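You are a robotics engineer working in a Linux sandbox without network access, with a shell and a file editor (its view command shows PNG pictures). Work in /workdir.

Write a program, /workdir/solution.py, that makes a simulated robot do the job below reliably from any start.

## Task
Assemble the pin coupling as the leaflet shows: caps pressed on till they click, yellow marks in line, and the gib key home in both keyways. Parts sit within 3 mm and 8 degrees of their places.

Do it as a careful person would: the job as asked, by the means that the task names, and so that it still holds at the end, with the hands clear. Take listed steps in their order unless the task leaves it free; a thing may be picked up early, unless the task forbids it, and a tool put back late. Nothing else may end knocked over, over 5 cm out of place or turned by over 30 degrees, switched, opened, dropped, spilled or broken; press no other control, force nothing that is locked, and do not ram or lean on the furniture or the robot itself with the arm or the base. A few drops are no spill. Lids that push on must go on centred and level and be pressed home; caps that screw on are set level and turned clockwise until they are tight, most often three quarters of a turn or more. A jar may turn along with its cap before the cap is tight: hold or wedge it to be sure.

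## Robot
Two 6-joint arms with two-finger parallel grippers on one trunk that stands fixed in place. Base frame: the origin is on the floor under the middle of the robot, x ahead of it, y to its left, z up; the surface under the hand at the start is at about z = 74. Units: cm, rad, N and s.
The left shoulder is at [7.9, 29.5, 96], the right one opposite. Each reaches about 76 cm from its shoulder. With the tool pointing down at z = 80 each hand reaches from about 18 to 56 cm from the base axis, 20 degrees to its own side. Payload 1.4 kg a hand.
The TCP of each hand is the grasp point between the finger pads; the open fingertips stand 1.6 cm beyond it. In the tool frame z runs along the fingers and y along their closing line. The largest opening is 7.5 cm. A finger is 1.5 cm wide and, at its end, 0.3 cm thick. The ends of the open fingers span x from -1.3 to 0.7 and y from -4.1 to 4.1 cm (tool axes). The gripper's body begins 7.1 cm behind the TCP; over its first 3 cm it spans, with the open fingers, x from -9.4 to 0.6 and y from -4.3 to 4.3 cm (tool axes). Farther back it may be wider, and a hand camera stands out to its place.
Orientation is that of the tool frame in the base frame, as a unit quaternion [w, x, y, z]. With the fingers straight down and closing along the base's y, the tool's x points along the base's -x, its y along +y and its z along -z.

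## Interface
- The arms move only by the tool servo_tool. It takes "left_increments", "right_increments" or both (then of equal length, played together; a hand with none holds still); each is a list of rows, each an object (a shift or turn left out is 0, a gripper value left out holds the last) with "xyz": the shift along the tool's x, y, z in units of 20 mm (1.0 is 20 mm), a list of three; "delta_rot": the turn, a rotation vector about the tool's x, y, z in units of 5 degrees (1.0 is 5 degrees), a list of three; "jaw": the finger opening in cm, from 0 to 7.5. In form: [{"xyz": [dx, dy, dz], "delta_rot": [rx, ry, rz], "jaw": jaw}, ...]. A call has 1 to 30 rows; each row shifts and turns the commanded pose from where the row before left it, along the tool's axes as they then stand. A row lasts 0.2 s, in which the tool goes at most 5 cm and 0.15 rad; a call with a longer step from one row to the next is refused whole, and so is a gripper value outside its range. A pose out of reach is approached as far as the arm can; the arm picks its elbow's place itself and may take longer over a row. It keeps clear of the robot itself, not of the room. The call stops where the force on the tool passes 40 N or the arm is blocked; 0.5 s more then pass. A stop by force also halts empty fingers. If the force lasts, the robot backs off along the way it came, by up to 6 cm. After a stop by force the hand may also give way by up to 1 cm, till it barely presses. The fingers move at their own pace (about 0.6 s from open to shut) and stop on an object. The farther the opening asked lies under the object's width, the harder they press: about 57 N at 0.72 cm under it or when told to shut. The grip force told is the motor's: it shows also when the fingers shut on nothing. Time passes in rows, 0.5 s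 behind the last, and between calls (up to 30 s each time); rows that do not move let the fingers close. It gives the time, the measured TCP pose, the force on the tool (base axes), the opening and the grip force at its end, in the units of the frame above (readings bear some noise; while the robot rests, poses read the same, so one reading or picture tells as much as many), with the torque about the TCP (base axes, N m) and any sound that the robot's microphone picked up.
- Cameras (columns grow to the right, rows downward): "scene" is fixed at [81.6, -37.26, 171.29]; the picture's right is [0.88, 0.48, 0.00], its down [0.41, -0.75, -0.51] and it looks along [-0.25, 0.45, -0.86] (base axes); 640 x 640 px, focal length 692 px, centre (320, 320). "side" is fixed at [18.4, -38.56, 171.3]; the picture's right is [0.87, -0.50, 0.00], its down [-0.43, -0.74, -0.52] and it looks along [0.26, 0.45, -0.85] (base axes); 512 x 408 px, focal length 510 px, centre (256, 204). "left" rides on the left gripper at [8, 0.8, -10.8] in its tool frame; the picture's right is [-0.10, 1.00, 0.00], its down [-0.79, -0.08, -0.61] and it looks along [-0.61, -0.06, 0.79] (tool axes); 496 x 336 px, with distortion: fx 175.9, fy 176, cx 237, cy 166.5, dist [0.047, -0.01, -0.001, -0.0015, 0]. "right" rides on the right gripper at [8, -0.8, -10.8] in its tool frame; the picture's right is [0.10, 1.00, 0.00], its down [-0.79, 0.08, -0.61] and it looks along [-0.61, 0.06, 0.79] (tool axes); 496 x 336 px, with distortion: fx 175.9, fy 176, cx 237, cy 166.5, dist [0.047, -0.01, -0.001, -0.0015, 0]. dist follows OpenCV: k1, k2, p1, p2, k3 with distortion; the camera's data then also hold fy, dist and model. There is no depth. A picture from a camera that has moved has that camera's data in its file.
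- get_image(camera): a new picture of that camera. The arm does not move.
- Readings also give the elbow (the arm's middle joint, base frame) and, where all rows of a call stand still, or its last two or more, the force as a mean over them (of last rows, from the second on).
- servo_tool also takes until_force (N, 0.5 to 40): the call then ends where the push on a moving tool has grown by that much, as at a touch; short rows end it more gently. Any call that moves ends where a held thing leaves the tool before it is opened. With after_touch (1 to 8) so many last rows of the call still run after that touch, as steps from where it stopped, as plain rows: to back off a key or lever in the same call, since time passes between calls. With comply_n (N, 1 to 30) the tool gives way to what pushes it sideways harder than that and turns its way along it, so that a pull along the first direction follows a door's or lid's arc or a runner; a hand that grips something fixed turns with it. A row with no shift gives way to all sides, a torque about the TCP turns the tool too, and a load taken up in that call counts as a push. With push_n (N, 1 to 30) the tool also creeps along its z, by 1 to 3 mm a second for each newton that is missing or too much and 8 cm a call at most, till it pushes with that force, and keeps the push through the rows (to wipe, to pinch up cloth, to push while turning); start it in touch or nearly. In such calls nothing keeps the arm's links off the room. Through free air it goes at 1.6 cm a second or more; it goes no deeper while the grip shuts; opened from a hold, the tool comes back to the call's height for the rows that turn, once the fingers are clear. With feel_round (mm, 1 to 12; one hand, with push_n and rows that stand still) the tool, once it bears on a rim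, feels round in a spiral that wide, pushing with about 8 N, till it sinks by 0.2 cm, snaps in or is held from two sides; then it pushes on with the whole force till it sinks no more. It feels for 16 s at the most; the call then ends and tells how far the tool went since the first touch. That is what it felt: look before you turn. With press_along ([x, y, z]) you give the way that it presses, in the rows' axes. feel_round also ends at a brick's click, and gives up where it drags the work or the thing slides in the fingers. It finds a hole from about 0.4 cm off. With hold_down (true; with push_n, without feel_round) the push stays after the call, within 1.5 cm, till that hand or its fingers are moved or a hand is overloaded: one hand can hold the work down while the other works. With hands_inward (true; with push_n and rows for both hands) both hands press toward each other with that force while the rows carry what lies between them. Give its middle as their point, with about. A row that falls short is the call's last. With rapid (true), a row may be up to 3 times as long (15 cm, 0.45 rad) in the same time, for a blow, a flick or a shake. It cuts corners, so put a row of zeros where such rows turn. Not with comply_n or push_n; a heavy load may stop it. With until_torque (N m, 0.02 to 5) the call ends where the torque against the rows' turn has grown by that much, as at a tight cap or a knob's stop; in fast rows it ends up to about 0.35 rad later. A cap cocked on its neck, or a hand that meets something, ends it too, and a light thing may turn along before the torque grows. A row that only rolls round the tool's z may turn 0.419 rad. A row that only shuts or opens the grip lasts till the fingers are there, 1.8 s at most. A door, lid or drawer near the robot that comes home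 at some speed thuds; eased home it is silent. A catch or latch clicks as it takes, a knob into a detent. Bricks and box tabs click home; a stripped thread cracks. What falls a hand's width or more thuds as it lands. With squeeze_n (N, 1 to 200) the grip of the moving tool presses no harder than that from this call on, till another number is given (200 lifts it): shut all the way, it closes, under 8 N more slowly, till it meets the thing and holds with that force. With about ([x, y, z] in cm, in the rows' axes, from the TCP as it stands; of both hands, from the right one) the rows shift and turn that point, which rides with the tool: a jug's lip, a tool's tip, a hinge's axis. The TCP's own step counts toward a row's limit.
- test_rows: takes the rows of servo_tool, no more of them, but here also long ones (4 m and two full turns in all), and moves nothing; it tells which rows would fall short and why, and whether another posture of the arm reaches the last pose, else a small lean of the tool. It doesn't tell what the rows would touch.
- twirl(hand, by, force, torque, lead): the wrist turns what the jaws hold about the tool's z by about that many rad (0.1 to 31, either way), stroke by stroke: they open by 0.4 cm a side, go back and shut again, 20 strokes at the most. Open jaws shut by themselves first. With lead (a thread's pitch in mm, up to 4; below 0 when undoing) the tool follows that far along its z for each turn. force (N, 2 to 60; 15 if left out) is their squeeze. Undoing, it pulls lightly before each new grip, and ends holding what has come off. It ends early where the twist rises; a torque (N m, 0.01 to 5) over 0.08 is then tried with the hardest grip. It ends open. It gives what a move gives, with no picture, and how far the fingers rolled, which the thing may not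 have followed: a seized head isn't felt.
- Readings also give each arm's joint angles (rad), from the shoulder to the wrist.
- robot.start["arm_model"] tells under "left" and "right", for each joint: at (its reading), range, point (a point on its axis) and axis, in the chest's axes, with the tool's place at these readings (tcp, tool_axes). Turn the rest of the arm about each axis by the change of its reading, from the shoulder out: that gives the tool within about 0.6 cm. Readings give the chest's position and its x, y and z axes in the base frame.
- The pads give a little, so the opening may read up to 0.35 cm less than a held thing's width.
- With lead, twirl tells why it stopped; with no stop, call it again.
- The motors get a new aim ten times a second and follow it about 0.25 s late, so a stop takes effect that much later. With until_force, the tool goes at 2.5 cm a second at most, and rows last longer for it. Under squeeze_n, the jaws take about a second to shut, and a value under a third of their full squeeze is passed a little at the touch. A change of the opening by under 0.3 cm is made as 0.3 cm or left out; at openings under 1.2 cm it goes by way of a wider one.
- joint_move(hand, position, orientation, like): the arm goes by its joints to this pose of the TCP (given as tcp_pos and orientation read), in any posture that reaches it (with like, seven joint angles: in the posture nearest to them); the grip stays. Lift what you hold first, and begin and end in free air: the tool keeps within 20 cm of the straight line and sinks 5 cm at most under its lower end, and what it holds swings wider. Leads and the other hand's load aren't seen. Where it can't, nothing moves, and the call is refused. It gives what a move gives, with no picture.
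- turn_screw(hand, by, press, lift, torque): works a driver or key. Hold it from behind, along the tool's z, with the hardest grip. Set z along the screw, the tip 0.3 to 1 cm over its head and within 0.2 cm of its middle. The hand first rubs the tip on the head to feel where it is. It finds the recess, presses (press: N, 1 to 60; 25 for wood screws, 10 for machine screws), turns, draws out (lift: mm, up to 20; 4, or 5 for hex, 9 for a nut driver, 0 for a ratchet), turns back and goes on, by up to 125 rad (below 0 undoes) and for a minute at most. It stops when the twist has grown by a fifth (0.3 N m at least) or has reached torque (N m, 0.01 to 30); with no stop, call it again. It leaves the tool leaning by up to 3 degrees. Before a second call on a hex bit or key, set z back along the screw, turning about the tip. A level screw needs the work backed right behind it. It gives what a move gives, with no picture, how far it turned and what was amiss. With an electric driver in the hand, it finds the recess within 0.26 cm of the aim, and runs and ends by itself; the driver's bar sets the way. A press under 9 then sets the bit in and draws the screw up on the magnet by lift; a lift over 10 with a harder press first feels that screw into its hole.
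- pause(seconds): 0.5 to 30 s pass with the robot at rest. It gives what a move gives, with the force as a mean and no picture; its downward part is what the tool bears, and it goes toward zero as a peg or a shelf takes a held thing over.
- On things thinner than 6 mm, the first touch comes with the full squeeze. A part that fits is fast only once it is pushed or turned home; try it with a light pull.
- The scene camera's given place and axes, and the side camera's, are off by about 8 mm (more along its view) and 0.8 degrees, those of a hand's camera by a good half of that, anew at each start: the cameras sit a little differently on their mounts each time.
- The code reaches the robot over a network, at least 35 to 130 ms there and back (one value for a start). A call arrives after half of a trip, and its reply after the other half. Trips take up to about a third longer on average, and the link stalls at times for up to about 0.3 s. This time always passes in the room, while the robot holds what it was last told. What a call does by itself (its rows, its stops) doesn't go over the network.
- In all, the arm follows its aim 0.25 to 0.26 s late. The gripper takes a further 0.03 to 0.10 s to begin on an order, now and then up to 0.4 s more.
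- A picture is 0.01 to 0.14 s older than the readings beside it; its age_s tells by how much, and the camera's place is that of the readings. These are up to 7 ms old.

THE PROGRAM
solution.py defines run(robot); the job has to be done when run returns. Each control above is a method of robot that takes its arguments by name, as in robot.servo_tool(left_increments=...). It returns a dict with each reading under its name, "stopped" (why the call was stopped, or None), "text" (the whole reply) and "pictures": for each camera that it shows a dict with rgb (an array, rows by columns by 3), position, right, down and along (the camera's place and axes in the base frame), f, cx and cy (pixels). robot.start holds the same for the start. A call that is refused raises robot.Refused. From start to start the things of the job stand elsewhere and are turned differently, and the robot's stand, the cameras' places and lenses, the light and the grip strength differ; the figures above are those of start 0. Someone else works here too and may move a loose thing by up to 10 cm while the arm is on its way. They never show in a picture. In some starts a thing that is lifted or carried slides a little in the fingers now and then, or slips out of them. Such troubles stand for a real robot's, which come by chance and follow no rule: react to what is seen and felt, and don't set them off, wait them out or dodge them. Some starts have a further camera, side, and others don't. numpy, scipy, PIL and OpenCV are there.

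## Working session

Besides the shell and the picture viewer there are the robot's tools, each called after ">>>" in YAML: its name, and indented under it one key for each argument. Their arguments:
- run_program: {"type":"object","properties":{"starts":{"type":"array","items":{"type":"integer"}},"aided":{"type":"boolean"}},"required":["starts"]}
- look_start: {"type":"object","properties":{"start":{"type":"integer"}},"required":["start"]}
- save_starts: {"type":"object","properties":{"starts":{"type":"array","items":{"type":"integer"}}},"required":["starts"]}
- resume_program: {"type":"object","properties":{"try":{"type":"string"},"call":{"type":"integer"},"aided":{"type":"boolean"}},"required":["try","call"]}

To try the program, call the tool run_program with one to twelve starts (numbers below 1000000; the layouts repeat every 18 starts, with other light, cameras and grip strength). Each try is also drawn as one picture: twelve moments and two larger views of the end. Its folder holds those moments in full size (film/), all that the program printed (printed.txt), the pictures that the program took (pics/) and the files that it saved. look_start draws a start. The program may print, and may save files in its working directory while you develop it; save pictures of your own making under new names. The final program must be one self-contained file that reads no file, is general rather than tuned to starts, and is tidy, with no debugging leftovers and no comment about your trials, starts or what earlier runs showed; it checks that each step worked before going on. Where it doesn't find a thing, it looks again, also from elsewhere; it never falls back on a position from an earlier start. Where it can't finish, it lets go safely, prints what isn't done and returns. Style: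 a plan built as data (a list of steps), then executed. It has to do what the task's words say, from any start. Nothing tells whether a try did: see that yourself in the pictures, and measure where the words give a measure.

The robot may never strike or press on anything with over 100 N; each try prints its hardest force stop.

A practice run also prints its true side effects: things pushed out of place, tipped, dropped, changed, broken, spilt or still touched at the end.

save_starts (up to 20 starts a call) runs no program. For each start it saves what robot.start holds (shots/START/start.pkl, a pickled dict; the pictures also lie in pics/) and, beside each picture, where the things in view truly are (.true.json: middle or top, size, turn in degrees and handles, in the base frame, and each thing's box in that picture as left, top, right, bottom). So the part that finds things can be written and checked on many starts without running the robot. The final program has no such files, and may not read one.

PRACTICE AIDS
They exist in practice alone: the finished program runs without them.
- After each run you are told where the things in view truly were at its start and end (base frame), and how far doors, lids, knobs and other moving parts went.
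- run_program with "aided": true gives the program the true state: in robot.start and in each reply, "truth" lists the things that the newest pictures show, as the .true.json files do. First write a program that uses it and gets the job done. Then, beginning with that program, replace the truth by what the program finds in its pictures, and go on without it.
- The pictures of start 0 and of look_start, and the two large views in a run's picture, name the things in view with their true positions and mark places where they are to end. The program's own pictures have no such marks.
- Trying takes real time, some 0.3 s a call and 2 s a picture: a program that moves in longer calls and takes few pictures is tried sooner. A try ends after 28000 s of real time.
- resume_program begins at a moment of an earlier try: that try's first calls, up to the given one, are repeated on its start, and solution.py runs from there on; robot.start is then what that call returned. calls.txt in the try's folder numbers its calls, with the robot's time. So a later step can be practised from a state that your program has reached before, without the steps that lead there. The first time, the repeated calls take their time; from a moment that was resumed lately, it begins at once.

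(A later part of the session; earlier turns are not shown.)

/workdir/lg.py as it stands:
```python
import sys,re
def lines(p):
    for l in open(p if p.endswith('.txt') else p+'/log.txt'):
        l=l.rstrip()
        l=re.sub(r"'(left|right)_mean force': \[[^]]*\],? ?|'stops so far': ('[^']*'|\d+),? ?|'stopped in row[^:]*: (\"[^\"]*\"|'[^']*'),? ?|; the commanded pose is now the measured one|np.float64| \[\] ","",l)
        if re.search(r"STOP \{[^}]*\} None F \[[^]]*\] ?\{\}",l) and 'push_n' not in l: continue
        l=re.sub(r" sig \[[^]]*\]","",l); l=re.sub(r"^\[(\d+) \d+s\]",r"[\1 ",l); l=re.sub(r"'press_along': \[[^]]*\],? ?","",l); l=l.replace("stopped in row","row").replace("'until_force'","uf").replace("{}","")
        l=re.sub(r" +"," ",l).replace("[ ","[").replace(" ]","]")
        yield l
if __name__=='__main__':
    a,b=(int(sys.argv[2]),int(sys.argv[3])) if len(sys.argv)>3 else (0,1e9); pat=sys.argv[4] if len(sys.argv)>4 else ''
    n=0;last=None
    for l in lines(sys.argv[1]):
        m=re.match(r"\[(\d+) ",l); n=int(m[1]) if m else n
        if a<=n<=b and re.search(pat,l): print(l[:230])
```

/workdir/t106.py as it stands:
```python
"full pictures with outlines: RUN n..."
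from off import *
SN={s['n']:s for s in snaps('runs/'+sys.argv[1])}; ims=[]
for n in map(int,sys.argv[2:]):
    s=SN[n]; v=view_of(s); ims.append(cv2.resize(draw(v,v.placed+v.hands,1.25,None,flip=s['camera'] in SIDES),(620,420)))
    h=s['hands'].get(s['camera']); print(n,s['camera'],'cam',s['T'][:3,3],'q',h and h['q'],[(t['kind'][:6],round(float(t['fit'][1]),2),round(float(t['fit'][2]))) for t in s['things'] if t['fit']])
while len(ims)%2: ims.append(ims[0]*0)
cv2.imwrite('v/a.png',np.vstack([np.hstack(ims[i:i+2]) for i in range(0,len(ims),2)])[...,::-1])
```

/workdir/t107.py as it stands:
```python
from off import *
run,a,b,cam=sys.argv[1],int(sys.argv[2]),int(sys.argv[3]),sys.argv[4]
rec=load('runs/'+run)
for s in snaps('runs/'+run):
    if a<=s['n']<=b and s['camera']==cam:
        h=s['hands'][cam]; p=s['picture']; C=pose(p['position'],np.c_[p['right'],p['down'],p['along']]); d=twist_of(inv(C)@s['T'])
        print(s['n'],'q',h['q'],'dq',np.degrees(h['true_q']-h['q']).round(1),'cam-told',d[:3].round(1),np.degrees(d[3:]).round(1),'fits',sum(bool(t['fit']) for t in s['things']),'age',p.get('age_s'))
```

>>> run_program:
  starts: [124,125,126,127,128,129,130,131,132,133,134,135]
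  aided: false

```text
start 124: the program ran to its end; ended at 842 s after 792 calls; force stops 0; side effects: none; picture: runs/017_start124/film.png
truly, at the start (base frame, cm): drive pin middle [60.3, 24.1, 76.2], turned 174.0 degrees; brass pin washer middle [41.9, 36.3, 76.2], turned -89.0 degrees; rubber buffer middle [38.0, -8.6, 74.8], turned -106.0 degrees; drive pin middle [55.5, 8.9, 76.2], turned -114.0 degrees; brass pin washer middle [42.0, 31.5, 76.2], turned -89.0 degrees; rubber buffer middle [50.8, -23.8, 74.8], turned -55.0 degrees; drive pin middle [27.3, 8.1, 76.2], turned -100.0 degrees; brass pin washer middle [42.0, 26.7, 76.2], turned -89.0 degrees; rubber buffer middle [33.8, 6.1, 74.8], turned 73.0 degrees; drive pin middle [43.6, -5.8, 76.2], turned -156.0 degrees; brass pin washer middle [42.1, 21.9, 76.2], turned -89.0 degrees; rubber buffer middle [35.1, -45.6, 74.8], turned 160.0 degrees; centring piece middle [60.6, 13.4, 75.1], turned -29.0 degrees; upper coupling half middle [57.2, -7.1, 75.7], turned -133.0 degrees; keywayed shaft middle [57.1, 44.9, 77.1], turned 53.0 degrees; gib key middle [50.3, 23.9, 76.5], turned -97.0 degrees
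truly, at the end (base frame, cm): drive pin middle [43.6, 1.6, 80.2], turned 157.0 degrees; brass pin washer middle [43.6, 1.7, 79.9], turned -89.0 degrees; rubber buffer middle [48.4, 1.7, 80.9], turned -90.0 degrees; drive pin middle [48.4, 6.5, 80.2], turned -84.0 degrees; brass pin washer middle [43.6, 6.5, 79.9], turned -106.0 degrees; rubber buffer middle [43.6, 6.5, 80.9], turned -69.0 degrees; drive pin middle [43.6, 6.5, 80.2], turned -71.0 degrees; brass pin washer middle [48.4, 1.7, 79.9], turned -119.0 degrees; rubber buffer middle [48.4, 6.5, 80.9], turned 118.0 degrees; brass pin washer middle [48.4, 6.5, 79.9], turned -61.0 degrees; rubber buffer middle [43.6, 1.7, 80.9], turned -128.0 degrees; centring piece middle [46.0, 4.1, 79.7], turned -45.0 degrees; upper coupling half middle [46.0, 4.1, 81.9], turned -90.0 degrees; keywayed shaft middle [46.0, 4.1, 83.9], turned -93.0 degrees; gib key middle [46.0, 2.7, 83.0], turned -90.0 degrees; red retaining cap middle [48.4, 6.5, 82.3], turned 72.0 degrees
The coupling is assembled.

start 125: the program ran to its end; ended at 732 s after 746 calls; force stops 0; side effects: none; picture: runs/017_start125/film.png
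truly, at the start (base frame, cm): drive pin middle [64.0, 1.5, 76.2], turned -148.0 degrees; brass pin washer middle [48.6, 29.4, 76.2], turned -100.0 degrees; rubber buffer middle [48.8, -49.7, 74.8], turned 136.0 degrees; drive pin middle [35.4, -9.0, 76.2], turned 154.0 degrees; brass pin washer middle [47.7, 24.7, 76.2], turned -100.0 degrees; rubber buffer middle [37.4, -23.2, 74.8], turned -49.0 degrees; drive pin middle [53.0, 8.9, 76.2], turned 107.0 degrees; brass pin washer middle [46.9, 20.0, 76.2], turned -100.0 degrees; rubber buffer middle [60.1, -22.0, 74.8], turned -11.0 degrees; drive pin middle [32.5, 23.0, 76.2], turned 113.0 degrees; brass pin washer middle [46.0, 15.2, 76.2], turned -100.0 degrees; rubber buffer middle [39.7, -9.5, 74.8], turned 154.0 degrees; centring piece middle [30.4, 18.2, 75.1], turned -2.0 degrees; upper coupling half middle [47.9, -22.0, 75.7], turned -45.0 degrees; keywayed shaft middle [39.0, -2.0, 77.1], turned 105.0 degrees; gib key middle [59.5, 10.2, 76.5], turned -120.0 degrees
truly, at the end (base frame, cm): drive pin middle [53.4, -3.6, 80.2], turned -147.0 degrees; rubber buffer middle [48.6, -8.3, 80.9], turned -162.0 degrees; drive pin middle [48.6, -3.6, 80.1], turned 126.0 degrees; brass pin washer middle [48.6, -3.5, 79.9], turned -120.0 degrees; rubber buffer middle [48.6, -3.5, 80.9], turned -49.0 degrees; brass pin washer middle [53.4, -8.4, 79.9], turned -121.0 degrees; rubber buffer middle [53.4, -8.4, 80.9], turned -31.0 degrees; drive pin middle [48.6, -8.4, 80.2], turned 84.0 degrees; brass pin washer middle [53.4, -3.5, 79.9], turned -119.0 degrees; rubber buffer middle [53.4, -3.5, 80.9], turned 151.0 degrees; centring piece middle [51.0, -6.0, 79.7], turned -34.0 degrees; upper coupling half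 middle [51.0, -5.9, 81.9], turned -90.0 degrees; keywayed shaft middle [51.0, -5.9, 83.9], turned -91.0 degrees; gib key middle [51.0, -7.3, 83.0], turned -90.0 degrees; red retaining cap middle [53.4, -3.6, 82.3], turned -37.0 degrees; red retaining cap middle [48.6, -3.6, 82.3], turned 119.0 degrees
The coupling is assembled.

start 126: the program ran to its end; ended at 827 s after 794 calls; force stops 0; side effects: none; picture: runs/017_start126/film.png
truly, at the start (base frame, cm): drive pin middle [50.2, 20.7, 76.2], turned 7.0 degrees; brass pin washer middle [46.9, 43.9, 76.2], turned -93.0 degrees; rubber buffer middle [64.2, 5.7, 74.8], turned -58.0 degrees; drive pin middle [37.8, 54.4, 76.2], turned -46.0 degrees; brass pin washer middle [46.6, 39.1, 76.2], turned -93.0 degrees; rubber buffer middle [49.4, -28.3, 74.8], turned 151.0 degrees; drive pin middle [39.2, 22.4, 76.2], turned -52.0 degrees; brass pin washer middle [46.4, 34.3, 76.2], turned -93.0 degrees; rubber buffer middle [59.6, -5.2, 74.8], turned 113.0 degrees; drive pin middle [43.5, 16.4, 76.2], turned -126.0 degrees; brass pin washer middle [46.1, 29.5, 76.2], turned -93.0 degrees; rubber buffer middle [48.1, -9.7, 74.8], turned 7.0 degrees; centring piece middle [64.9, 24.8, 75.1], turned 125.0 degrees; upper coupling half middle [64.4, -18.6, 75.7], turned 171.0 degrees; keywayed shaft middle [49.3, 57.2, 77.1], turned 2.0 degrees; gib key middle [56.8, 32.4, 76.5], turned -99.0 degrees
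truly, at the end (base frame, cm): drive pin middle [53.4, 11.4, 80.2], turned 20.0 degrees; rubber buffer middle [53.4, 11.5, 80.9], turned 2.0 degrees; drive pin middle [48.6, 6.6, 80.2], turned -93.0 degrees; rubber buffer middle [48.6, 6.7, 80.9], turned -163.0 degrees; drive pin middle [48.6, 11.4, 80.2], turned -65.0 degrees; brass pin washer middle [53.4, 6.6, 79.9], turned -133.0 degrees; rubber buffer middle [53.4, 6.7, 80.9], turned 99.0 degrees; drive pin middle [53.4, 6.6, 80.2], turned -139.0 degrees; brass pin washer middle [53.4, 11.5, 79.9], turned -75.0 degrees; rubber buffer middle [48.6, 11.5, 80.9], turned 45.0 degrees; centring piece middle [51.0, 9.0, 79.7], turned 96.0 degrees; upper coupling half middle [51.0, 9.1, 81.9], turned -90.0 degrees; keywayed shaft middle [51.0, 9.1, 83.9], turned -91.0 degrees; gib key middle [51.0, 7.7, 83.0], turned -89.0 degrees; red retaining cap middle [53.4, 11.4, 82.3], turned 75.0 degrees; red retaining cap middle [48.6, 6.6, 82.3], turned -61.0 degrees
The coupling is assembled.

start 127: the program ran to its end; ended at 1121 s after 990 calls; force stops 0; side effects: none; picture: runs/017_start127/film.png
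truly, at the start (base frame, cm): drive pin middle [29.3, 29.2, 76.2], turned 81.0 degrees; brass pin washer middle [47.7, 34.2, 76.2], turned -102.0 degrees; rubber buffer middle [34.2, -19.5, 74.8], turned -138.0 degrees; drive pin middle [62.2, 2.9, 76.2], turned 83.0 degrees; brass pin washer middle [46.7, 29.5, 76.2], turned -102.0 degrees; rubber buffer middle [67.7, 2.7, 74.8], turned 179.0 degrees; drive pin middle [41.6, 8.7, 76.2], turned 162.0 degrees; brass pin washer middle [45.7, 24.8, 76.2], turned -102.0 degrees; rubber buffer middle [40.8, -23.4, 74.8], turned -127.0 degrees; drive pin middle [58.8, 1.7, 74.8], turned -122.0 degrees; brass pin washer middle [44.8, 20.1, 76.2], turned -102.0 degrees; rubber buffer middle [32.6, -23.8, 74.8], turned 88.0 degrees; centring piece middle [55.2, 19.8, 75.1], turned 152.0 degrees; upper coupling half middle [49.4, -13.8, 75.7], turned 68.0 degrees; keywayed shaft middle [65.5, 42.7, 77.1], turned -138.0 degrees; gib key middle [59.9, 22.2, 76.5], turned -88.0 degrees
truly, at the end (base frame, cm): drive pin middle [48.6, 6.4, 80.2], turned 95.0 degrees; brass pin washer middle [48.5, 1.6, 79.9], turned -87.0 degrees; rubber buffer middle [48.5, 6.5, 80.9], turned -136.0 degrees; brass pin washer middle [48.6, 6.5, 79.9], turned -135.0 degrees; rubber buffer middle [53.4, 6.5, 80.9], turned -145.0 degrees; rubber buffer middle [53.4, 1.7, 80.9], turned -145.0 degrees; drive pin middle [48.6, 1.6, 80.2], turned -61.0 degrees; rubber buffer middle [48.6, 1.7, 80.9], turned 105.0 degrees; centring piece middle [51.0, 4.0, 79.7], turned 139.0 degrees; upper coupling half middle [51.0, 4.1, 81.9], turned -90.0 degrees; keywayed shaft middle [51.0, 4.1, 83.9], turned -91.0 degrees; gib key middle [51.0, 2.7,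 83.0], turned -88.0 degrees; red retaining cap middle [48.6, 1.6, 82.3], turned -34.0 degrees; red retaining cap middle [53.4, 1.6, 82.3], turned 157.0 degrees; red retaining cap middle [48.6, 6.4, 82.3], turned 70.0 degrees; red retaining cap middle [53.4, 6.4, 82.3], turned -157.0 degrees
the buffer isn't where it was
The coupling is assembled.

start 128: the program ran to its end; ended at 710 s after 705 calls; force stops 0; side effects: none; picture: runs/017_start128/film.png
truly, at the start (base frame, cm): drive pin middle [58.6, -6.1, 76.2], turned -134.0 degrees; brass pin washer middle [39.4, 27.2, 76.2], turned -85.0 degrees; rubber buffer middle [53.7, 5.2, 74.8], turned -130.0 degrees; drive pin middle [46.2, 4.6, 76.2], turned -156.0 degrees; brass pin washer middle [39.8, 22.4, 76.2], turned -85.0 degrees; rubber buffer middle [36.1, -4.9, 74.8], turned 32.0 degrees; drive pin middle [60.1, 23.0, 76.2], turned -34.0 degrees; brass pin washer middle [40.3, 17.6, 76.2], turned -85.0 degrees; rubber buffer middle [53.9, -44.6, 74.8], turned 145.0 degrees; drive pin middle [60.1, 5.5, 76.2], turned -39.0 degrees; brass pin washer middle [40.7, 12.9, 76.2], turned -85.0 degrees; rubber buffer middle [34.2, -48.9, 74.8], turned -142.0 degrees; centring piece middle [49.1, 10.7, 75.1], turned -34.0 degrees; upper coupling half middle [34.1, -21.8, 75.7], turned 179.0 degrees; keywayed shaft middle [39.3, 2.7, 77.1], turned 25.0 degrees; gib key middle [53.4, 12.7, 76.5], turned -92.0 degrees
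truly, at the end (base frame, cm): drive pin middle [48.4, -8.4, 80.2], turned -163.0 degrees; brass pin washer middle [43.6, -8.4, 79.9], turned -60.0 degrees; rubber buffer middle [48.4, -3.5, 80.9], turned -99.0 degrees; drive pin middle [48.4, -3.6, 80.2], turned -172.0 degrees; brass pin washer middle [43.6, -3.5, 79.9], turned -119.0 degrees; rubber buffer middle [48.4, -8.3, 80.9], turned -12.0 degrees; drive pin middle [43.6, -8.4, 80.2], turned -79.0 degrees; brass pin washer middle [48.4, -8.4, 79.9], turned -88.0 degrees; rubber buffer middle [43.6, -3.5, 80.9], turned 175.0 degrees; drive pin middle [43.6, -3.6, 80.2], turned -52.0 degrees; brass pin washer middle [48.4, -3.5, 79.9], turned -120.0 degrees; rubber buffer middle [43.6, -8.3, 80.9], turned -87.0 degrees; centring piece middle [46.0, -6.0, 79.7], turned -79.0 degrees; upper coupling half middle [46.0, -6.0, 81.9], turned -90.0 degrees; keywayed shaft middle [46.0, -6.0, 83.9], turned -88.0 degrees; gib key middle [46.0, -7.4, 83.0], turned -89.0 degrees
The coupling is assembled.

start 129: the program ran to its end; ended at 1140 s after 920 calls; force stops 0; side effects: none; picture: runs/017_start129/film.png
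truly, at the start (base frame, cm): drive pin middle [43.6, 11.6, 76.2], turned 29.0 degrees; brass pin washer middle [49.5, 27.3, 76.2], turned -93.0 degrees; rubber buffer middle [34.3, -25.3, 74.8], turned -138.0 degrees; drive pin middle [34.7, 0.8, 76.2], turned 91.0 degrees; brass pin washer middle [49.2, 22.5, 76.2], turned -93.0 degrees; rubber buffer middle [54.7, -42.9, 74.8], turned -160.0 degrees; drive pin middle [68.2, 20.7, 76.2], turned 169.0 degrees; brass pin washer middle [49.0, 17.7, 76.2], turned -93.0 degrees; rubber buffer middle [48.8, -22.7, 74.8], turned -117.0 degrees; drive pin middle [39.2, -22.0, 76.2], turned -147.0 degrees; brass pin washer middle [48.7, 13.0, 76.2], turned -93.0 degrees; rubber buffer middle [33.3, -38.9, 74.8], turned 68.0 degrees; centring piece middle [66.5, 2.2, 75.1], turned 161.0 degrees; upper coupling half middle [60.6, -28.7, 75.7], turned -48.0 degrees; keywayed shaft middle [69.3, 15.5, 77.1], turned 87.0 degrees; gib key middle [56.1, 8.4, 76.5], turned -94.0 degrees
truly, at the end (base frame, cm): rubber buffer middle [53.3, -13.4, 80.9], turned -150.0 degrees; rubber buffer middle [48.5, -13.4, 80.9], turned -132.0 degrees; rubber buffer middle [53.3, -8.6, 80.9], turned -98.0 degrees; drive pin middle [53.4, -8.6, 80.2], turned -135.0 degrees; rubber buffer middle [48.5, -8.6, 80.9], turned 83.0 degrees; upper coupling half middle [50.9, -11.0, 81.9], turned -90.0 degrees; keywayed shaft middle [69.3, 15.5, 77.1], turned 87.0 degrees; gib key middle [56.1, 8.3, 76.5], turned -92.0 degrees; red retaining cap middle [48.6, -13.4, 82.3], turned -148.0 degrees; red retaining cap middle [53.4, -8.6, 82.3], turned -82.0 degrees; red retaining cap middle [53.4, -13.4, 82.3], turned -105.0 degrees; red retaining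 cap middle [48.6, -8.6, 82.3], turned -21.0 degrees; pin block middle [38.0, 16.0, 75.0], turned -90.0 degrees; washer rail middle [49.1, 20.2, 75.2], turned -93.0 degrees; shaft block middle [56.5, 15.2, 75.0], turned -94.0 degrees
the centring piece isn't where it was
the washer isn't where it was
the washer isn't where it was
the shaft isn't where it was
the shaft isn't where it was
the fingers missed the shaft
the shaft isn't where it was
the shaft isn't where it was
no shaft can be found or reached
Not done: shaft, gib key

start 130: the program ran to its end; ended at 1060 s after 965 calls; force stops 0; side effects: none; picture: runs/017_start130/film.png
truly, at the start (base frame, cm): drive pin middle [43.3, 7.3, 75.0], turned 130.0 degrees; brass pin washer middle [49.6, 21.8, 76.2], turned -99.0 degrees; rubber buffer middle [38.4, -45.6, 74.8], turned -146.0 degrees; drive pin middle [45.3, -13.0, 77.0], turned -85.0 degrees; brass pin washer middle [48.8, 17.0, 76.2], turned -99.0 degrees; rubber buffer middle [38.8, -52.5, 74.8], turned 26.0 degrees; drive pin middle [37.0, -6.0, 76.2], turned -27.0 degrees; brass pin washer middle [48.1, 12.3, 76.2], turned -99.0 degrees; rubber buffer middle [62.4, -12.9, 74.8], turned 121.0 degrees; drive pin middle [41.1, -5.6, 76.2], turned -58.0 degrees; brass pin washer middle [47.4, 7.6, 76.2], turned -99.0 degrees; rubber buffer middle [64.1, -36.6, 74.8], turned -54.0 degrees; centring piece middle [46.1, -3.4, 75.1], turned -41.0 degrees; upper coupling half middle [47.4, -39.2, 75.7], turned 10.0 degrees; keywayed shaft middle [64.6, 1.6, 77.1], turned 174.0 degrees; gib key middle [57.5, 12.5, 76.5], turned -90.0 degrees
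truly, at the end (base frame, cm): rubber buffer middle [48.6, -8.5, 80.9], turned -116.0 degrees; rubber buffer middle [48.6, -13.3, 80.9], turned 86.0 degrees; rubber buffer middle [53.4, -8.5, 80.9], turned 105.0 degrees; rubber buffer middle [53.4, -13.3, 80.9], turned -58.0 degrees; centring piece middle [51.0, -11.0, 79.7], turned -102.0 degrees; upper coupling half middle [51.0, -10.9, 81.9], turned -91.0 degrees; keywayed shaft middle [51.0, -10.8, 83.9], turned -91.0 degrees; gib key middle [51.0, -12.3, 83.0], turned -91.0 degrees; red retaining cap middle [48.6, -13.4, 82.3], turned 120.0 degrees; red retaining cap middle [53.4, -8.6, 82.3], turned -156.0 degrees; red retaining cap middle [53.4, -13.4, 82.3], turned 172.0 degrees; red retaining cap middle [48.6, -8.6, 82.3], turned 65.0 degrees; pin block middle [38.1, 13.9, 75.0], turned -88.0 degrees; washer rail middle [48.5, 14.7, 75.2], turned -98.0 degrees; shaft block middle [57.4, 19.3, 75.0], turned -90.0 degrees
the cap hasn't stayed in its place
The coupling is assembled.

start 131: the program ran to its end; ended at 818 s after 757 calls; force stops 0; side effects: none; picture: runs/017_start131/film.png
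truly, at the start (base frame, cm): drive pin middle [64.2, 13.4, 76.2], turned -71.0 degrees; brass pin washer middle [38.0, 28.2, 76.2], turned -90.0 degrees; rubber buffer middle [21.7, -3.4, 74.8], turned 32.0 degrees; drive pin middle [34.2, 6.3, 76.2], turned -21.0 degrees; brass pin washer middle [38.0, 23.4, 76.2], turned -90.0 degrees; rubber buffer middle [21.7, -41.5, 74.8], turned -23.0 degrees; drive pin middle [21.7, 20.9, 76.2], turned 27.0 degrees; brass pin washer middle [38.0, 18.6, 76.2], turned -90.0 degrees; rubber buffer middle [43.7, -32.0, 74.8], turned -60.0 degrees; drive pin middle [54.8, 30.4, 76.2], turned -124.0 degrees; brass pin washer middle [38.0, 13.8, 76.2], turned -90.0 degrees; rubber buffer middle [29.3, -11.1, 74.8], turned 101.0 degrees; centring piece middle [28.8, 5.8, 75.1], turned -173.0 degrees; upper coupling half middle [32.7, -21.5, 75.7], turned 29.0 degrees; keywayed shaft middle [49.5, -0.4, 77.1], turned -6.0 degrees; gib key middle [45.8, 14.0, 76.5], turned -88.0 degrees
truly, at the end (base frame, cm): drive pin middle [43.4, -8.4, 80.2], turned -86.0 degrees; brass pin washer middle [38.6, -8.4, 79.9], turned 164.0 degrees; rubber buffer middle [43.4, -8.5, 80.9], turned 1.0 degrees; drive pin middle [43.4, -3.6, 80.2], turned -34.0 degrees; brass pin washer middle [38.6, -3.5, 79.9], turned -121.0 degrees; rubber buffer middle [38.6, -8.4, 80.9], turned 93.0 degrees; drive pin middle [38.6, -3.5, 80.2], turned 56.0 degrees; brass pin washer middle [43.4, -8.4, 79.9], turned -136.0 degrees; rubber buffer middle [38.6, -3.5, 80.9], turned -65.0 degrees; drive pin middle [38.6, -8.4, 80.2], turned 146.0 degrees; brass pin washer middle [43.4, -3.6, 79.9], turned -134.0 degrees; rubber buffer middle [43.4, -3.7,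 80.9], turned 84.0 degrees; centring piece middle [41.0, -6.0, 79.7], turned 156.0 degrees; upper coupling half middle [41.0, -6.1, 81.9], turned -92.0 degrees; keywayed shaft middle [41.0, -6.1, 83.9], turned -93.0 degrees; gib key middle [41.0, -7.5, 83.0], turned -91.0 degrees
The coupling is assembled.

start 132: the program ran to its end; ended at 866 s after 864 calls; force stops 0; side effects: none; picture: runs/017_start132/film.png
truly, at the start (base frame, cm): drive pin middle [69.8, 10.8, 76.2], turned -125.0 degrees; brass pin washer middle [52.2, 24.6, 76.2], turned -88.0 degrees; rubber buffer middle [41.7, -37.6, 74.8], turned 179.0 degrees; drive pin middle [49.2, 30.7, 76.2], turned 22.0 degrees; brass pin washer middle [52.3, 19.8, 76.2], turned -88.0 degrees; rubber buffer middle [46.3, -26.1, 74.8], turned 162.0 degrees; drive pin middle [42.5, 9.7, 76.2], turned 26.0 degrees; brass pin washer middle [52.5, 15.0, 76.2], turned -88.0 degrees; rubber buffer middle [38.5, -12.9, 74.8], turned -69.0 degrees; drive pin middle [40.0, -6.8, 76.2], turned -150.0 degrees; brass pin washer middle [52.6, 10.2, 76.2], turned -88.0 degrees; rubber buffer middle [54.9, -27.2, 74.8], turned -131.0 degrees; centring piece middle [50.5, 39.0, 75.1], turned -105.0 degrees; upper coupling half middle [60.9, -17.4, 75.7], turned -151.0 degrees; keywayed shaft middle [51.9, 44.7, 77.1], turned 10.0 degrees; gib key middle [63.0, 24.6, 76.5], turned -82.0 degrees
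truly, at the end (base frame, cm): drive pin middle [58.4, 1.4, 80.2], turned -92.0 degrees; brass pin washer middle [53.6, -3.4, 79.9], turned -61.0 degrees; rubber buffer middle [53.6, -3.3, 80.9], turned -137.0 degrees; drive pin middle [53.6, -3.3, 80.2], turned 7.0 degrees; brass pin washer middle [53.6, 1.4, 79.9], turned -107.0 degrees; rubber buffer middle [53.6, 1.5, 80.9], turned 161.0 degrees; drive pin middle [53.6, 1.5, 80.2], turned 22.0 degrees; brass pin washer middle [58.4, -3.4, 79.9], turned -104.0 degrees; rubber buffer middle [58.4, 1.5, 80.9], turned -82.0 degrees; drive pin middle [58.4, -3.4, 80.2], turned -180.0 degrees; brass pin washer middle [58.4, 1.4, 79.9], turned -102.0 degrees; rubber buffer middle [58.4, -3.4, 80.9], turned -118.0 degrees; centring piece middle [56.0, -0.9, 79.7], turned -150.0 degrees; upper coupling half middle [56.0, -0.9, 81.9], turned -91.0 degrees; keywayed shaft middle [56.0, -0.9, 83.9], turned -92.0 degrees; gib key middle [56.0, -2.3, 83.0], turned -91.0 degrees
The coupling is assembled.

start 133: the program ran to its end; ended at 855 s after 808 calls; force stops 0; side effects: none; picture: runs/017_start133/film.png
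truly, at the start (base frame, cm): drive pin middle [33.1, 25.9, 76.2], turned -53.0 degrees; brass pin washer middle [48.6, 25.8, 76.2], turned -86.0 degrees; rubber buffer middle [49.6, -0.3, 74.8], turned 48.0 degrees; drive pin middle [51.7, 4.9, 76.2], turned -104.0 degrees; brass pin washer middle [48.9, 21.0, 76.2], turned -86.0 degrees; rubber buffer middle [41.1, -13.6, 74.8], turned 69.0 degrees; drive pin middle [42.3, 23.5, 76.2], turned 142.0 degrees; brass pin washer middle [49.3, 16.3, 76.2], turned -86.0 degrees; rubber buffer middle [31.8, -36.4, 74.8], turned -88.0 degrees; drive pin middle [55.8, 27.8, 76.2], turned -74.0 degrees; brass pin washer middle [49.6, 11.5, 76.2], turned -86.0 degrees; rubber buffer middle [37.6, -19.3, 74.8], turned -122.0 degrees; centring piece middle [66.5, 24.7, 75.1], turned 24.0 degrees; upper coupling half middle [54.9, -49.5, 75.7], turned -100.0 degrees; keywayed shaft middle [61.6, -12.5, 77.1], turned -31.0 degrees; gib key middle [68.6, -2.5, 76.5], turned -78.0 degrees
truly, at the end (base frame, cm): drive pin middle [48.6, -13.3, 80.2], turned -128.0 degrees; rubber buffer middle [53.4, -8.5, 80.9], turned 48.0 degrees; brass pin washer middle [48.6, -13.3, 79.9], turned -120.0 degrees; rubber buffer middle [53.4, -13.3, 80.9], turned 27.0 degrees; rubber buffer middle [48.6, -13.3, 80.9], turned -43.0 degrees; rubber buffer middle [48.6, -8.5, 80.9], turned -122.0 degrees; centring piece middle [51.0, -10.9, 79.7], turned -21.0 degrees; upper coupling half middle [51.0, -10.9, 81.9], turned -91.0 degrees; keywayed shaft middle [51.0, -10.9, 83.9], turned -93.0 degrees; gib key middle [51.0, -12.3, 83.0], turned -91.0 degrees; red retaining cap middle [48.6, -13.3, 82.3], turned 48.0 degrees; red retaining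 cap middle [53.4, -13.4, 82.3], turned 73.0 degrees; red retaining cap middle [48.6, -8.5, 82.3], turned 180.0 degrees; red retaining cap middle [53.4, -8.6, 82.3], turned 133.0 degrees; pin block middle [38.0, 16.0, 75.0], turned -90.0 degrees; washer rail middle [49.1, 18.6, 75.2], turned -86.0 degrees
no way for the right hand
the washer isn't where it was
the buffer isn't where it was
The coupling is assembled.

start 134: the program ran to its end; ended at 863 s after 800 calls; force stops 0; side effects: none; picture: runs/017_start134/film.png
truly, at the start (base frame, cm): drive pin middle [62.2, 22.7, 76.2], turned 61.0 degrees; brass pin washer middle [37.7, 17.3, 76.2], turned -101.0 degrees; rubber buffer middle [32.4, -36.4, 74.8], turned 95.0 degrees; drive pin middle [50.9, -10.8, 76.2], turned 90.0 degrees; brass pin washer middle [36.8, 12.6, 76.2], turned -101.0 degrees; rubber buffer middle [48.4, -32.0, 74.8], turned -106.0 degrees; drive pin middle [30.7, -10.1, 76.2], turned 142.0 degrees; brass pin washer middle [35.9, 7.8, 76.2], turned -101.0 degrees; rubber buffer middle [53.5, -27.9, 74.8], turned 19.0 degrees; drive pin middle [44.3, -21.0, 77.0], turned 12.0 degrees; brass pin washer middle [35.1, 3.1, 76.2], turned -101.0 degrees; rubber buffer middle [43.2, -38.5, 74.8], turned 16.0 degrees; centring piece middle [38.1, 23.8, 75.1], turned -169.0 degrees; upper coupling half middle [41.3, -55.8, 75.7], turned 107.0 degrees; keywayed shaft middle [43.1, 20.4, 77.1], turned 146.0 degrees; gib key middle [49.0, 4.1, 76.5], turned -90.0 degrees
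truly, at the end (base frame, cm): drive pin middle [38.6, -18.4, 80.2], turned 34.0 degrees; brass pin washer middle [38.6, -18.4, 79.9], turned -133.0 degrees; rubber buffer middle [38.6, -13.6, 80.9], turned 111.0 degrees; rubber buffer middle [43.4, -18.4, 80.9], turned -105.0 degrees; rubber buffer middle [43.4, -13.6, 80.9], turned 53.0 degrees; rubber buffer middle [38.6, -18.4, 80.9], turned 99.0 degrees; centring piece middle [41.0, -16.0, 79.7], turned 160.0 degrees; upper coupling half middle [40.9, -16.0, 81.9], turned -90.0 degrees; keywayed shaft middle [40.9, -16.0, 83.9], turned -91.0 degrees; gib key middle [40.9, -17.4, 83.0], turned -89.0 degrees; red retaining cap middle [38.6, -18.4, 82.3], turned -156.0 degrees; red retaining cap middle [43.4, -13.6, 82.3], turned 118.0 degrees; red retaining cap middle [38.6, -13.6, 82.3], turned -116.0 degrees; red retaining cap middle [43.4, -18.4, 82.3], turned -26.0 degrees; pin block middle [28.0, 11.0, 75.0], turned -90.0 degrees; washer rail middle [36.2, 10.3, 75.2], turned -101.0 degrees
the buffer left the fingers
The coupling is assembled.

start 135: the program ran to its end; ended at 1177 s after 994 calls; force stops 0; side effects: none; picture: runs/017_start135/film.png
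truly, at the start (base frame, cm): drive pin middle [69.0, 32.5, 76.2], turned -111.0 degrees; brass pin washer middle [45.0, 30.2, 76.2], turned -74.0 degrees; rubber buffer middle [35.8, -11.8, 74.8], turned -34.0 degrees; drive pin middle [43.9, 41.5, 76.2], turned 27.0 degrees; brass pin washer middle [46.4, 25.6, 76.2], turned -74.0 degrees; rubber buffer middle [47.0, -25.1, 74.8], turned 58.0 degrees; drive pin middle [63.9, 22.3, 76.2], turned 136.0 degrees; brass pin washer middle [47.7, 21.0, 76.2], turned -74.0 degrees; rubber buffer middle [52.3, -6.0, 74.8], turned 40.0 degrees; drive pin middle [34.8, 0.7, 76.2], turned -147.0 degrees; brass pin washer middle [49.1, 16.4, 76.2], turned -74.0 degrees; rubber buffer middle [40.8, -20.5, 74.8], turned 95.0 degrees; centring piece middle [65.5, 39.3, 75.1], turned -101.0 degrees; upper coupling half middle [50.9, -15.7, 75.7], turned -3.0 degrees; keywayed shaft middle [42.3, 10.5, 77.1], turned 29.0 degrees; gib key middle [58.7, 28.9, 76.5], turned -86.0 degrees
truly, at the end (base frame, cm): rubber buffer middle [53.3, 1.6, 80.9], turned -12.0 degrees; rubber buffer middle [48.5, 1.6, 80.9], turned 94.0 degrees; rubber buffer middle [53.3, 6.4, 80.9], turned 39.0 degrees; rubber buffer middle [48.5, 6.4, 80.9], turned 88.0 degrees; upper coupling half middle [50.9, 4.0, 81.9], turned -91.0 degrees; keywayed shaft middle [50.9, 4.0, 83.9], turned -90.0 degrees; gib key middle [58.7, 28.9, 76.5], turned -86.0 degrees; red retaining cap middle [53.4, 1.6, 82.3], turned -20.0 degrees; red retaining cap middle [53.4, 6.4, 82.3], turned 179.0 degrees; red retaining cap middle [48.6, 6.4, 82.3], turned 50.0 degrees; red retaining cap middle [48.6, 1.6, 82.3], turned -33.0 degrees; pin block middle [38.0, 31.0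, 75.0], turned -90.0 degrees; washer rail middle [47.1, 23.5, 75.2], turned -74.0 degrees; shaft block middle [58.2, 35.7, 75.0], turned -86.0 degrees
the centring piece isn't where it was
the cap hasn't stayed in its place
the fingers missed the gib key
no gib key can be found or reached
Not done: gib key
```

```bash
cd /workdir; grep -n "TROUBLE\|STEP shaft" runs/017_start129/log.txt | cut -c1-100; n=$(grep "STEP shaft" runs/017_start129/log.txt | sed 's/\[\([0-9]*\).*/\1/'); python3 lg.py runs/017_start129 $n 1000 | cut -c1-170 | head -70
```

```text
7:[31 69s]    TROUBLE the centring piece isn't where it was
121:[285 416s]    TROUBLE the washer isn't where it was
131:[304 467s]    TROUBLE the washer isn't where it was
356:[734 833s] STEP shaft
363:[742 845s]    TROUBLE the shaft isn't where it was
385:[792 933s]    TROUBLE the shaft isn't where it was
404:[824 976s]    TROUBLE the fingers missed the shaft
415:[863 1039s]    TROUBLE the shaft isn't where it was
431:[913 1134s]    TROUBLE the shaft isn't where it was
[734 obs off [-0.32 -0.21 0.83] lean 0.1 yaw 0.0 low:0.64/3 upp:0.78/1 | low:0.75/2 upp:0.56/4
[734 judge 1.75 [1.81, 1.56] at [0.32 0.21 0.83] lean 0
[734 STEP shaft
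[736 confirm [69.15 15.53 73.95] rate/sur (0.65, 0.2)
[738 confirm [69.37 15.52 73.96] rate/sur (0.77, 0.4)
[738 KEYWAY 102.0 base -90.0
[738 PICK shaft [69.37 15.52 73.96] left tilt 46 head -18 open 3.4 cost 1.5
[740 confirm [69.29 15.55 73.96] rate/sur (0.72, 6.4)
[742 forget shaft [69.29 15.55 73.96]
[742 TROUBLE the shaft isn't where it was
[750 forget gib key [56.09 8.8 74.61]
[750 FOUND ('gib key', array([73.02, -34.73, 74.3]), 'axis', array([1. , -0.01, 0.]), 1.06, [0.41, None, None])
[750 FOUND ('gib key', array([77.47, -35.32, 74.7]), 'axis', array([-1. , 0.09, -0.]), 1.13, [0.43, 0.46, None])
[750 forget washer [46.61 -11.79 79.2]
[750 SEARCHED [('lower ', [51, -11], 1.7), ('leafle', [73, -13], 1.7), ('pin ra', [38, 16], 1.9), ('washer', [49, 20], 1.9), ('key ra', [56, 15], 1.5), ('gib ke', [71, -3
[778 FOUND ('shaft', array([69.37, 15.48, 77.08]), 'axis', array([0., 0., 1.]), 1.61, [None, 0.62, 0.64])
[778 forget gib key [71.07 -35.09 74.3]
[778 forget gib key [79.41 -35.49 74.3]
[778 SEARCHED [('lower ', [51, -11], 1.7), ('leafle', [73, -13], 1.7), ('pin ra', [38, 16], 2.0), ('washer', [49, 20], 2.0), ('key ra', [57, 15], 1.9), ('gib ke', [56, 9]
[782 forget shaft [69.37 15.48 73.98]
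[782 INSPECTED ('shaft', array([69.3 , 15.53, 77.1]), 'axis', array([-0., -0., 1.]), 1.72, [0.75, 0.65])
[784 confirm [69.33 15.54 74.] rate/sur (0.67, 0.1)
[786 confirm [69.33 15.55 74.01] rate/sur (0.73, 0.1)
[786 KEYWAY 94.0 base -90.0
[786 PICK shaft [69.33 15.55 74.01] left tilt 46 head -41 open 3.4 cost 2.8
[787 STOP None F [5.2 -3.2 -1.5]{'left hand out of reach, approached as far as the arm can': 'row 4 (row 4: the arm is stretched; short by 1.4 cm and 0.035 rad)'}
[788 STOP row 3 (left hand): the arm was blocked F [2.9 -3.3 -1.4]{'left hand out of reach, approached as far as the arm can': 'row 2 (row 2: the arm is stretched; short 
[789 STOP None F [3.9 -2.5 -1.5]{'left hand out of reach, approached as far as the arm can': 'row 2 (row 2: the arm is stretched; short by 0.8 cm and 0.017 rad)'}
[790 confirm [68.89 15.61 73.99] rate/sur (0.5, 6.1)
[791 STOP None F [3.1 -2.9 -1.5]{'left hand out of reach, approached as far as the arm can': 'row 2 (row 2: the arm is stretched; short by 0.7 cm and 0.087 rad)'}
[792 forget shaft [68.91 15.62 73.99]
[792 TROUBLE the shaft isn't where it was
[799 forget gib key [56.14 8.8 74.6]
[799 forget key rack [56.5 15.17 73.98]
[799 FOUND ('gib key', array([73.87, -35.14, 74.7]), 'axis', array([-1. , 0.04, 0.]), 1.07, [0.47, 0.4, None])
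[799 FOUND ('gib key', array([77.78, -35.35, 74.71]), 'axis', array([-1. , 0.08, 0.]), 1.19, [0.47, 0.53, None])
[799 FOUND ('shaft', array([69.71, 15.74, 77.1]), 'axis', array([0., 0., 1.]), 1.06, [None, 0.63, 0.37])
[799 SEARCHED [('lower ', [51, -11], 1.7), ('leafle', [73, -13], 1.7), ('pin ra', [38, 16], 1.9), ('washer', [49, 20], 2.0), ('gib ke', [76, -35], 1.3), ('gib ke', [80, -
[803 forget shaft [69.71 15.74 74.]
[803 INSPECTED ('shaft', array([69.39, 15.49, 77.1]), 'axis', array([-0., -0., 1.]), 1.74, [0.76, 0.64])
[805 confirm [69.32 15.49 74.] rate/sur (0.69, 0.6)
[807 confirm [69.31 15.5 74.01] rate/sur (0.75, 1.0)
[807 KEYWAY 94.0 base -90.0
[807 PICK shaft [69.31 15.5 74.01] left tilt 58 head 34 open 3.4 cost 2.9
[809 confirm [68.89 15.63 73.89] rate/sur (0.7, 14.1)
[810 STOP None F [0.7 -3.9 0.1]{'left hand out of reach, approached as far as the arm can': 'row 1 (row 1: the arm is stretched; short by 0.6 cm and 0.035 rad)'}
[811 confirm [68.81 15.61 73.91] rate/sur (0.62, 20.6)
[814 STOP {uf: 14.0} None F [1.8 -1.9 13.]{'left hand out of reach, approached as far as the arm can': 'row 2 (row 2: the arm is stretched; short by 0.6 cm and 0.035 rad)
[816 STOP {uf: 14.0} None F [0.9 -2.4 17.2]{'left hand out of reach, approached as far as the arm can': 'row 1 (row 1: the arm is stretched; short by 0.4 cm and 0.017 rad
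[822 STOP None F [0.8 -0.9 10.5]{'left hand out of reach, approached as far as the arm can': 'row 6 (row 6: the arm is stretched; short by 0.7 cm and 0.0 rad)'}
[824 TROUBLE the fingers missed the shaft
[829 forget shaft [69.05 15.45 73.91]
[829 INSPECTED ('shaft', array([69.48, 15.46, 77.1]), 'axis', array([-0., -0., 1.]), 1.76, [0.69, 0.76])
[831 confirm [69.26 15.53 74.] rate/sur (0.75, 0.2)
[833 confirm [69.36 15.52 74.] rate/sur (0.65, 0.1)
[833 KEYWAY -178.0 base -90.0
[861 forget gib key [75.83 -35.23 74.3]
[861 forget gib key [79.73 -35.53 74.3]
[861 SEARCHED [('lower ', [51, -11], 1.7), ('leafle', [73, -13], 1.7), ('pin ra', [38, 16], 2.0), ('washer', [49, 20], 1.9), ('shaft', [69, 15], 1.6), ('key ra', [57, 15]
[861 PICK shaft [69.34 15.47 74.03] left tilt 46 head 12 open 3.4 cost 2.8
[863 forget shaft [69.34 15.47 74.03]
[863 TROUBLE the shaft isn't where it was
[871 FOUND ('pin', array([73.02, -35.51, 74.72]), 'axis', array([0.99, -0.01, -0.15]), 0.77, [None, None, None])
[871 FOUND ('pin', array([77.96, -35.96, 74.72]), 'axis', array([0.99, 0.03, -0.15]), 0.77, [None, None, None])
[871 forget pin [70.8 -35.48 75.06]
[871 forget pin [75.73 -36.03 75.06]
[871 SEARCHED [('lower ', [51, -11], 1.7), ('leafle', [73, -13], 1.7), ('pin ra', [38, 16], 1.9), ('washer', [49, 20], 1.9), ('key ra', [57, 15], 1.9), ('gib ke', [56, 9]
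[899 FOUND ('shaft', array([69.39, 15.5 , 77.1]), 'axis', array([-0., -0., 1.]), 1.65, [None, 0.62, None])
[899 SEARCHED [('lower ', [51, -11], 1.7), ('leafle', [73, -13], 1.7), ('pin ra', [38, 16], 2.0), ('washer', [49, 20], 1.9), ('key ra', [57, 15], 1.9), ('gib ke', [56, 9]
[903 forget shaft [69.39 15.5 74.]
```

```bash
cd /workdir && grep -n "TROUBLE\|STEP gib" runs/017_start135/log.txt | cut -c1-100; n=$(grep "STEP gib" runs/017_start135/log.txt | sed 's/\[\([0-9]*\).*/\1/'); python3 lg.py runs/017_start135 $n 1000 | cut -c1-260 | head -40
```

```text
9:[30 71s]    TROUBLE the centring piece isn't where it was
360:[712 803s]    TROUBLE the cap hasn't stayed in its place
447:[895 1046s] STEP gib key
458:[964 1139s]    TROUBLE the fingers missed the gib key
[895 confirm [51.23 4.43 80.83] rate/sur (0.41, 0.5)
[895 KEYWAY -88.9 base -89.8
[895 STEP gib key
[895 forget gib key [89.74 25.55 74.3]
[923 SEARCHED [('lower ', [51, 4], 1.6), ('leafle', [72, 5], 1.7), ('pin ra', [38, 32], 1.9), ('washer', [47, 24], 2.0), ('key ra', [58, 36], 1.9), ('gib ke', [76, 27], 1.6)]
[951 forget gib key [75.87 26.98 74.3]
[951 FOUND ('gib key', array([76.28, 26.15, 74.7]), 'axis', array([-1. , 0.03, -0.]), 0.93, [None, None, None])
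[951 SEARCHED [('lower ', [51, 4], 1.6), ('leafle', [72, 5], 1.7), ('pin ra', [38, 32], 1.9), ('washer', [47, 24], 2.0), ('key ra', [58, 36], 1.8), ('gib ke', [78, 26], 1.1)]
[953 forget gib key [78.23 26.09 74.3]
[953 INSPECTED ('gib key', array([74.82, 26.38, 75.19]), 'axis', array([-0.88, 0.04, 0.48]), 0.98, [None])
[953 PICK gib key [76.55 26.7 74.26] lying left tilt 51 head -3 open 2.8 cost 3.3
[955 confirm [76.69 25.86 74.45] rate/sur (0.36, 14.2)
[957 confirm [76.81 25.81 74.46] rate/sur (0.83, 1.1)
[964 TROUBLE the fingers missed the gib key
[966 forget gib key [76.84 25.81 74.43]
[966 INSPECTED ('gib key', array([77.72, 25.76, 74.3]), 'axis', array([1. , -0.09, -0.]), 1.03, [0.38])
[994 SEARCHED [('lower ', [51, 4], 1.6), ('leafle', [72, 5], 1.7), ('pin ra', [38, 32], 2.0), ('washer', [47, 24], 2.0), ('key ra', [58, 36], 1.8), ('gib ke', [76, 26], 1.5)]
```

```bash
cd /workdir && python3 -W ignore t106.py 017_start129 738 740 742 790 811 863 | cut -c1-250; python3 -W ignore t107.py 017_start129 734 830 left | cut -c1-200 | head -30
```

```text
738 left cam [51.41 25.9  92.05] q [-0.17  0.84  1.09  0.6  -0.24 -0.28] [('lower ', 0.76, 1), ('upper ', 0.74, 1), ('key ra', 0.92, 3), ('shaft', 0.77, 0)]
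740 left cam [55.33 21.42 84.43] q [-0.21  1.09  0.93  0.38 -0.09 -0.09] [('shaft', 0.72, 6)]
742 left cam [56.88 24.55 83.36] q [-0.17  1.17  0.8   0.5  -0.29 -0.28] []
790 left cam [58.02 26.45 85.75] q [-0.15  1.16  0.74  0.6  -0.39 -0.41] [('shaft', 0.5, 6)]
811 left cam [55.93  8.2  81.14] q [-0.39  1.24  0.71  0.51  0.76  0.65] [('shaft', 0.62, 21)]
863 left cam [53.97 13.75 84.39] q [-0.3   1.19  0.72  0.58  0.33  0.35] []
734 q [-0.28  0.73  1.12  0.7  -0.48 -0.52] dq [ 0.4  0.1  0.2 -3.9  0.8  0.3] cam-told [-0.3  0.1 -1.5] [-1.9  1.5  2.4] fits 3 age 0.05
736 q [-0.32  0.86  1.04  0.62  0.19  0.23] dq [ 0.2  0.2  0.2 -3.9  0.8  0.3] cam-told [-0.  -0.3 -1.9] [-3.1  0.9 -0.7] fits 1 age 0.022
738 q [-0.17  0.84  1.09  0.6  -0.24 -0.28] dq [ 0.1  0.3  0.2 -4.1  0.7  0.4] cam-told [-0.3 -0.2 -1.7] [-2.7  1.3  1.3] fits 4 age 0.046
740 q [-0.21  1.09  0.93  0.38 -0.09 -0.09] dq [ 0.2  0.3  0.3 -3.8  0.7  0.4] cam-told [-0.2 -0.1 -1.9] [-2.7  1.3  0.6] fits 1 age 0.04
742 q [-0.17  1.17  0.8   0.5  -0.29 -0.28] dq [-0.   0.2  0.3 -3.9  0.9  0.3] cam-told [-0.4 -0.2 -1.7] [-2.3  1.2  1.5] fits 0 age 0.036
743 q [-0.17  1.17  0.8   0.5  -0.29 -0.28] dq [-0.   0.2  0.3 -3.9  0.9  0.3] cam-told [-0.5 -0.5 -1.9] [-1.6  1.1  1.1] fits 0 age 0.022
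746 q [-0.25  0.85  0.97  0.81 -0.    0.01] dq [ 0.1  0.1  0.1 -4.4  0.9 -0.1] cam-told [-0.1 -0.3 -1.6] [-3.8  1.   0.6] fits 1 age 0.02
752 q [-0.77  0.68  1.24  0.76 -0.    0.02] dq [ 0.2  0.2  0.3 -4.   0.9  0. ] cam-told [-0.9 -0.2 -1.2] [-3.1  1.1  0.5] fits 9 age 0.036
754 q [-0.42  0.62  1.32  0.72 -0.01  0.02] dq [ 0.1  0.2  0.2 -4.1  0.9  0.3] cam-told [-0.5 -0.4 -1.6] [-3.3  1.1  0.3] fits 4 age 0.04
756 q [-0.05  0.66  1.29  0.87 -0.    0.02] dq [ 0.   0.2  0.2 -4.4  0.8  0.5] cam-told [-0.  -0.8 -1.6] [-3.6  1.1  0.2] fits 2 age 0.051
758 q [-0.08  0.05  2.11  0.66  0.    0.03] dq [ 0.2  0.   0.3 -4.2  0.6  0.4] cam-told [ 0.  -0.7 -1.7] [-3.6  1.1  0. ] fits 5 age 0.048
760 q [-0.58  0.21  1.95  0.67  0.    0.02] dq [ 0.2 -0.   0.3 -4.1  1.   0.2] cam-told [-0.7 -0.4 -1.5] [-3.4  1.4  0.4] fits 5 age 0.045
762 q [-0.88  0.13  2.05  0.81 -0.01  0.04] dq [ 0.   0.   0.5 -4.2  1.4  0.3] cam-told [-1.  -0.5 -1. ] [-3.3  1.4  0.6] fits 5 age 0.025
780 q [-0.17  0.89  1.1   0.55 -0.25 -0.28] dq [ 0.2  0.2  0.2 -4.   0.8  0.4] cam-told [-0.2 -0.1 -1.7] [-2.6  1.5  1.4] fits 3 age 0.051
782 q [-0.31  0.89  1.1   0.52  0.19  0.23] dq [ 0.2  0.2  0.2 -3.9  0.8  0.2] cam-told [-0.1 -0.3 -1.9] [-3.2  1.1 -0.7] fits 1 age 0.042
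784 q [-0.31  0.87  1.02  0.63  0.18  0.23] dq [-0.   0.3  0.2 -4.   0.8  0.2] cam-told [-0.3 -0.3 -1.9] [-3.2  0.8 -0.6] fits 1 age 0.034
786 q [-0.17  0.84  1.08  0.6  -0.24 -0.28] dq [ 0.   0.3  0.2 -4.   0.8  0.5] cam-told [-0.3 -0.2 -1.6] [-2.6  1.3  1.4] fits 4 age 0.025
790 q [-0.15  1.16  0.74  0.6  -0.39 -0.41] dq [ 0.1  0.   0.  -4.2  1.1  0.1] cam-told [-0.1  0.3 -1.6] [-2.5  1.5  2.7] fits 1 age 0.026
792 q [-0.13  1.17  0.75  0.61 -0.46 -0.49] dq [ 0.1  0.1  0.1 -4.2  1.1  0.1] cam-told [-0.1  0.2 -1.5] [-2.1  1.5  3. ] fits 1 age 0.034
793 q [-0.13  1.17  0.75  0.61 -0.46 -0.49] dq [ 0.1  0.1  0.1 -4.3  1.   0.1] cam-told [-0.1  0.2 -1.5] [-2.2  1.4  3. ] fits 1 age 0.048
796 q [-0.25  0.85  0.96  0.84 -0.01  0.01] dq [ 0.2  0.2  0.2 -4.2  0.9  0.2] cam-told [-0.1 -0.4 -1.7] [-3.5  1.2  0.4] fits 0 age 0.046
801 q [-0.17  0.89  1.07  0.56 -0.24 -0.28] dq [ 0.2  0.1  0.2 -3.9  0.9  0.4] cam-told [-0.2 -0.  -1.8] [-2.6  1.6  1.5] fits 2 age 0.051
803 q [-0.3   0.91  1.06  0.55  0.18  0.22] dq [ 0.2  0.2  0.2 -3.9  0.8  0.3] cam-told [-0.1 -0.3 -1.9] [-3.2  1.1 -0.6] fits 0 age 0.031
805 q [-0.31  0.88  1.02  0.62  0.18  0.23] dq [ 0.1  0.2  0.2 -3.9  0.7  0.3] cam-told [-0.1 -0.3 -1.9] [-3.1  0.8 -0.7] fits 1 age 0.032
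807 q [-0.17  0.85  1.05  0.61 -0.24 -0.27] dq [-0.   0.2  0.2 -3.9  0.9  0.4] cam-told [-0.3 -0.1 -1.6] [-2.7  1.4  1.5] fits 3 age 0.045
809 q [-0.39  1.24  0.72  0.5   0.76  0.65] dq [ 0.1 -0.1 -0.  -4.2  0.8  0.3] cam-told [ 0.   0.8 -1.7] [-2.9  1.4 -3.7] fits 1 age 0.024
811 q [-0.39  1.24  0.71  0.51  0.76  0.65] dq [-0.   0.1  0.2 -4.   0.7  0.3] cam-told [ 0.1  0.3 -2. ] [-2.3  1.1 -2.9] fits 1 age 0.047
813 q [-0.39  1.27  0.75  0.43  0.76  0.66] dq [-0.1  0.1  0.2 -4.   0.7  0.3] cam-told [ 0.1  0.3 -2.1] [-2.3  0.9 -2.9] fits 0 age 0.035
815 q [-0.39  1.29  0.73  0.46  0.77  0.67] dq [ 0.4  0.2  0.3 -3.8  0.9  0.2] cam-told [ 0.6 -0.1 -1.9] [-1.9  1.4 -2.1] fits 1 age 0.033
817 q [-0.39  1.29  0.72  0.46  0.77  0.68] dq [ 0.7  0.2  0.4 -3.6  1.   0.2] cam-told [ 0.7  0.1 -1.6] [-1.9  1.9 -2. ] fits 1 age 0.028
```

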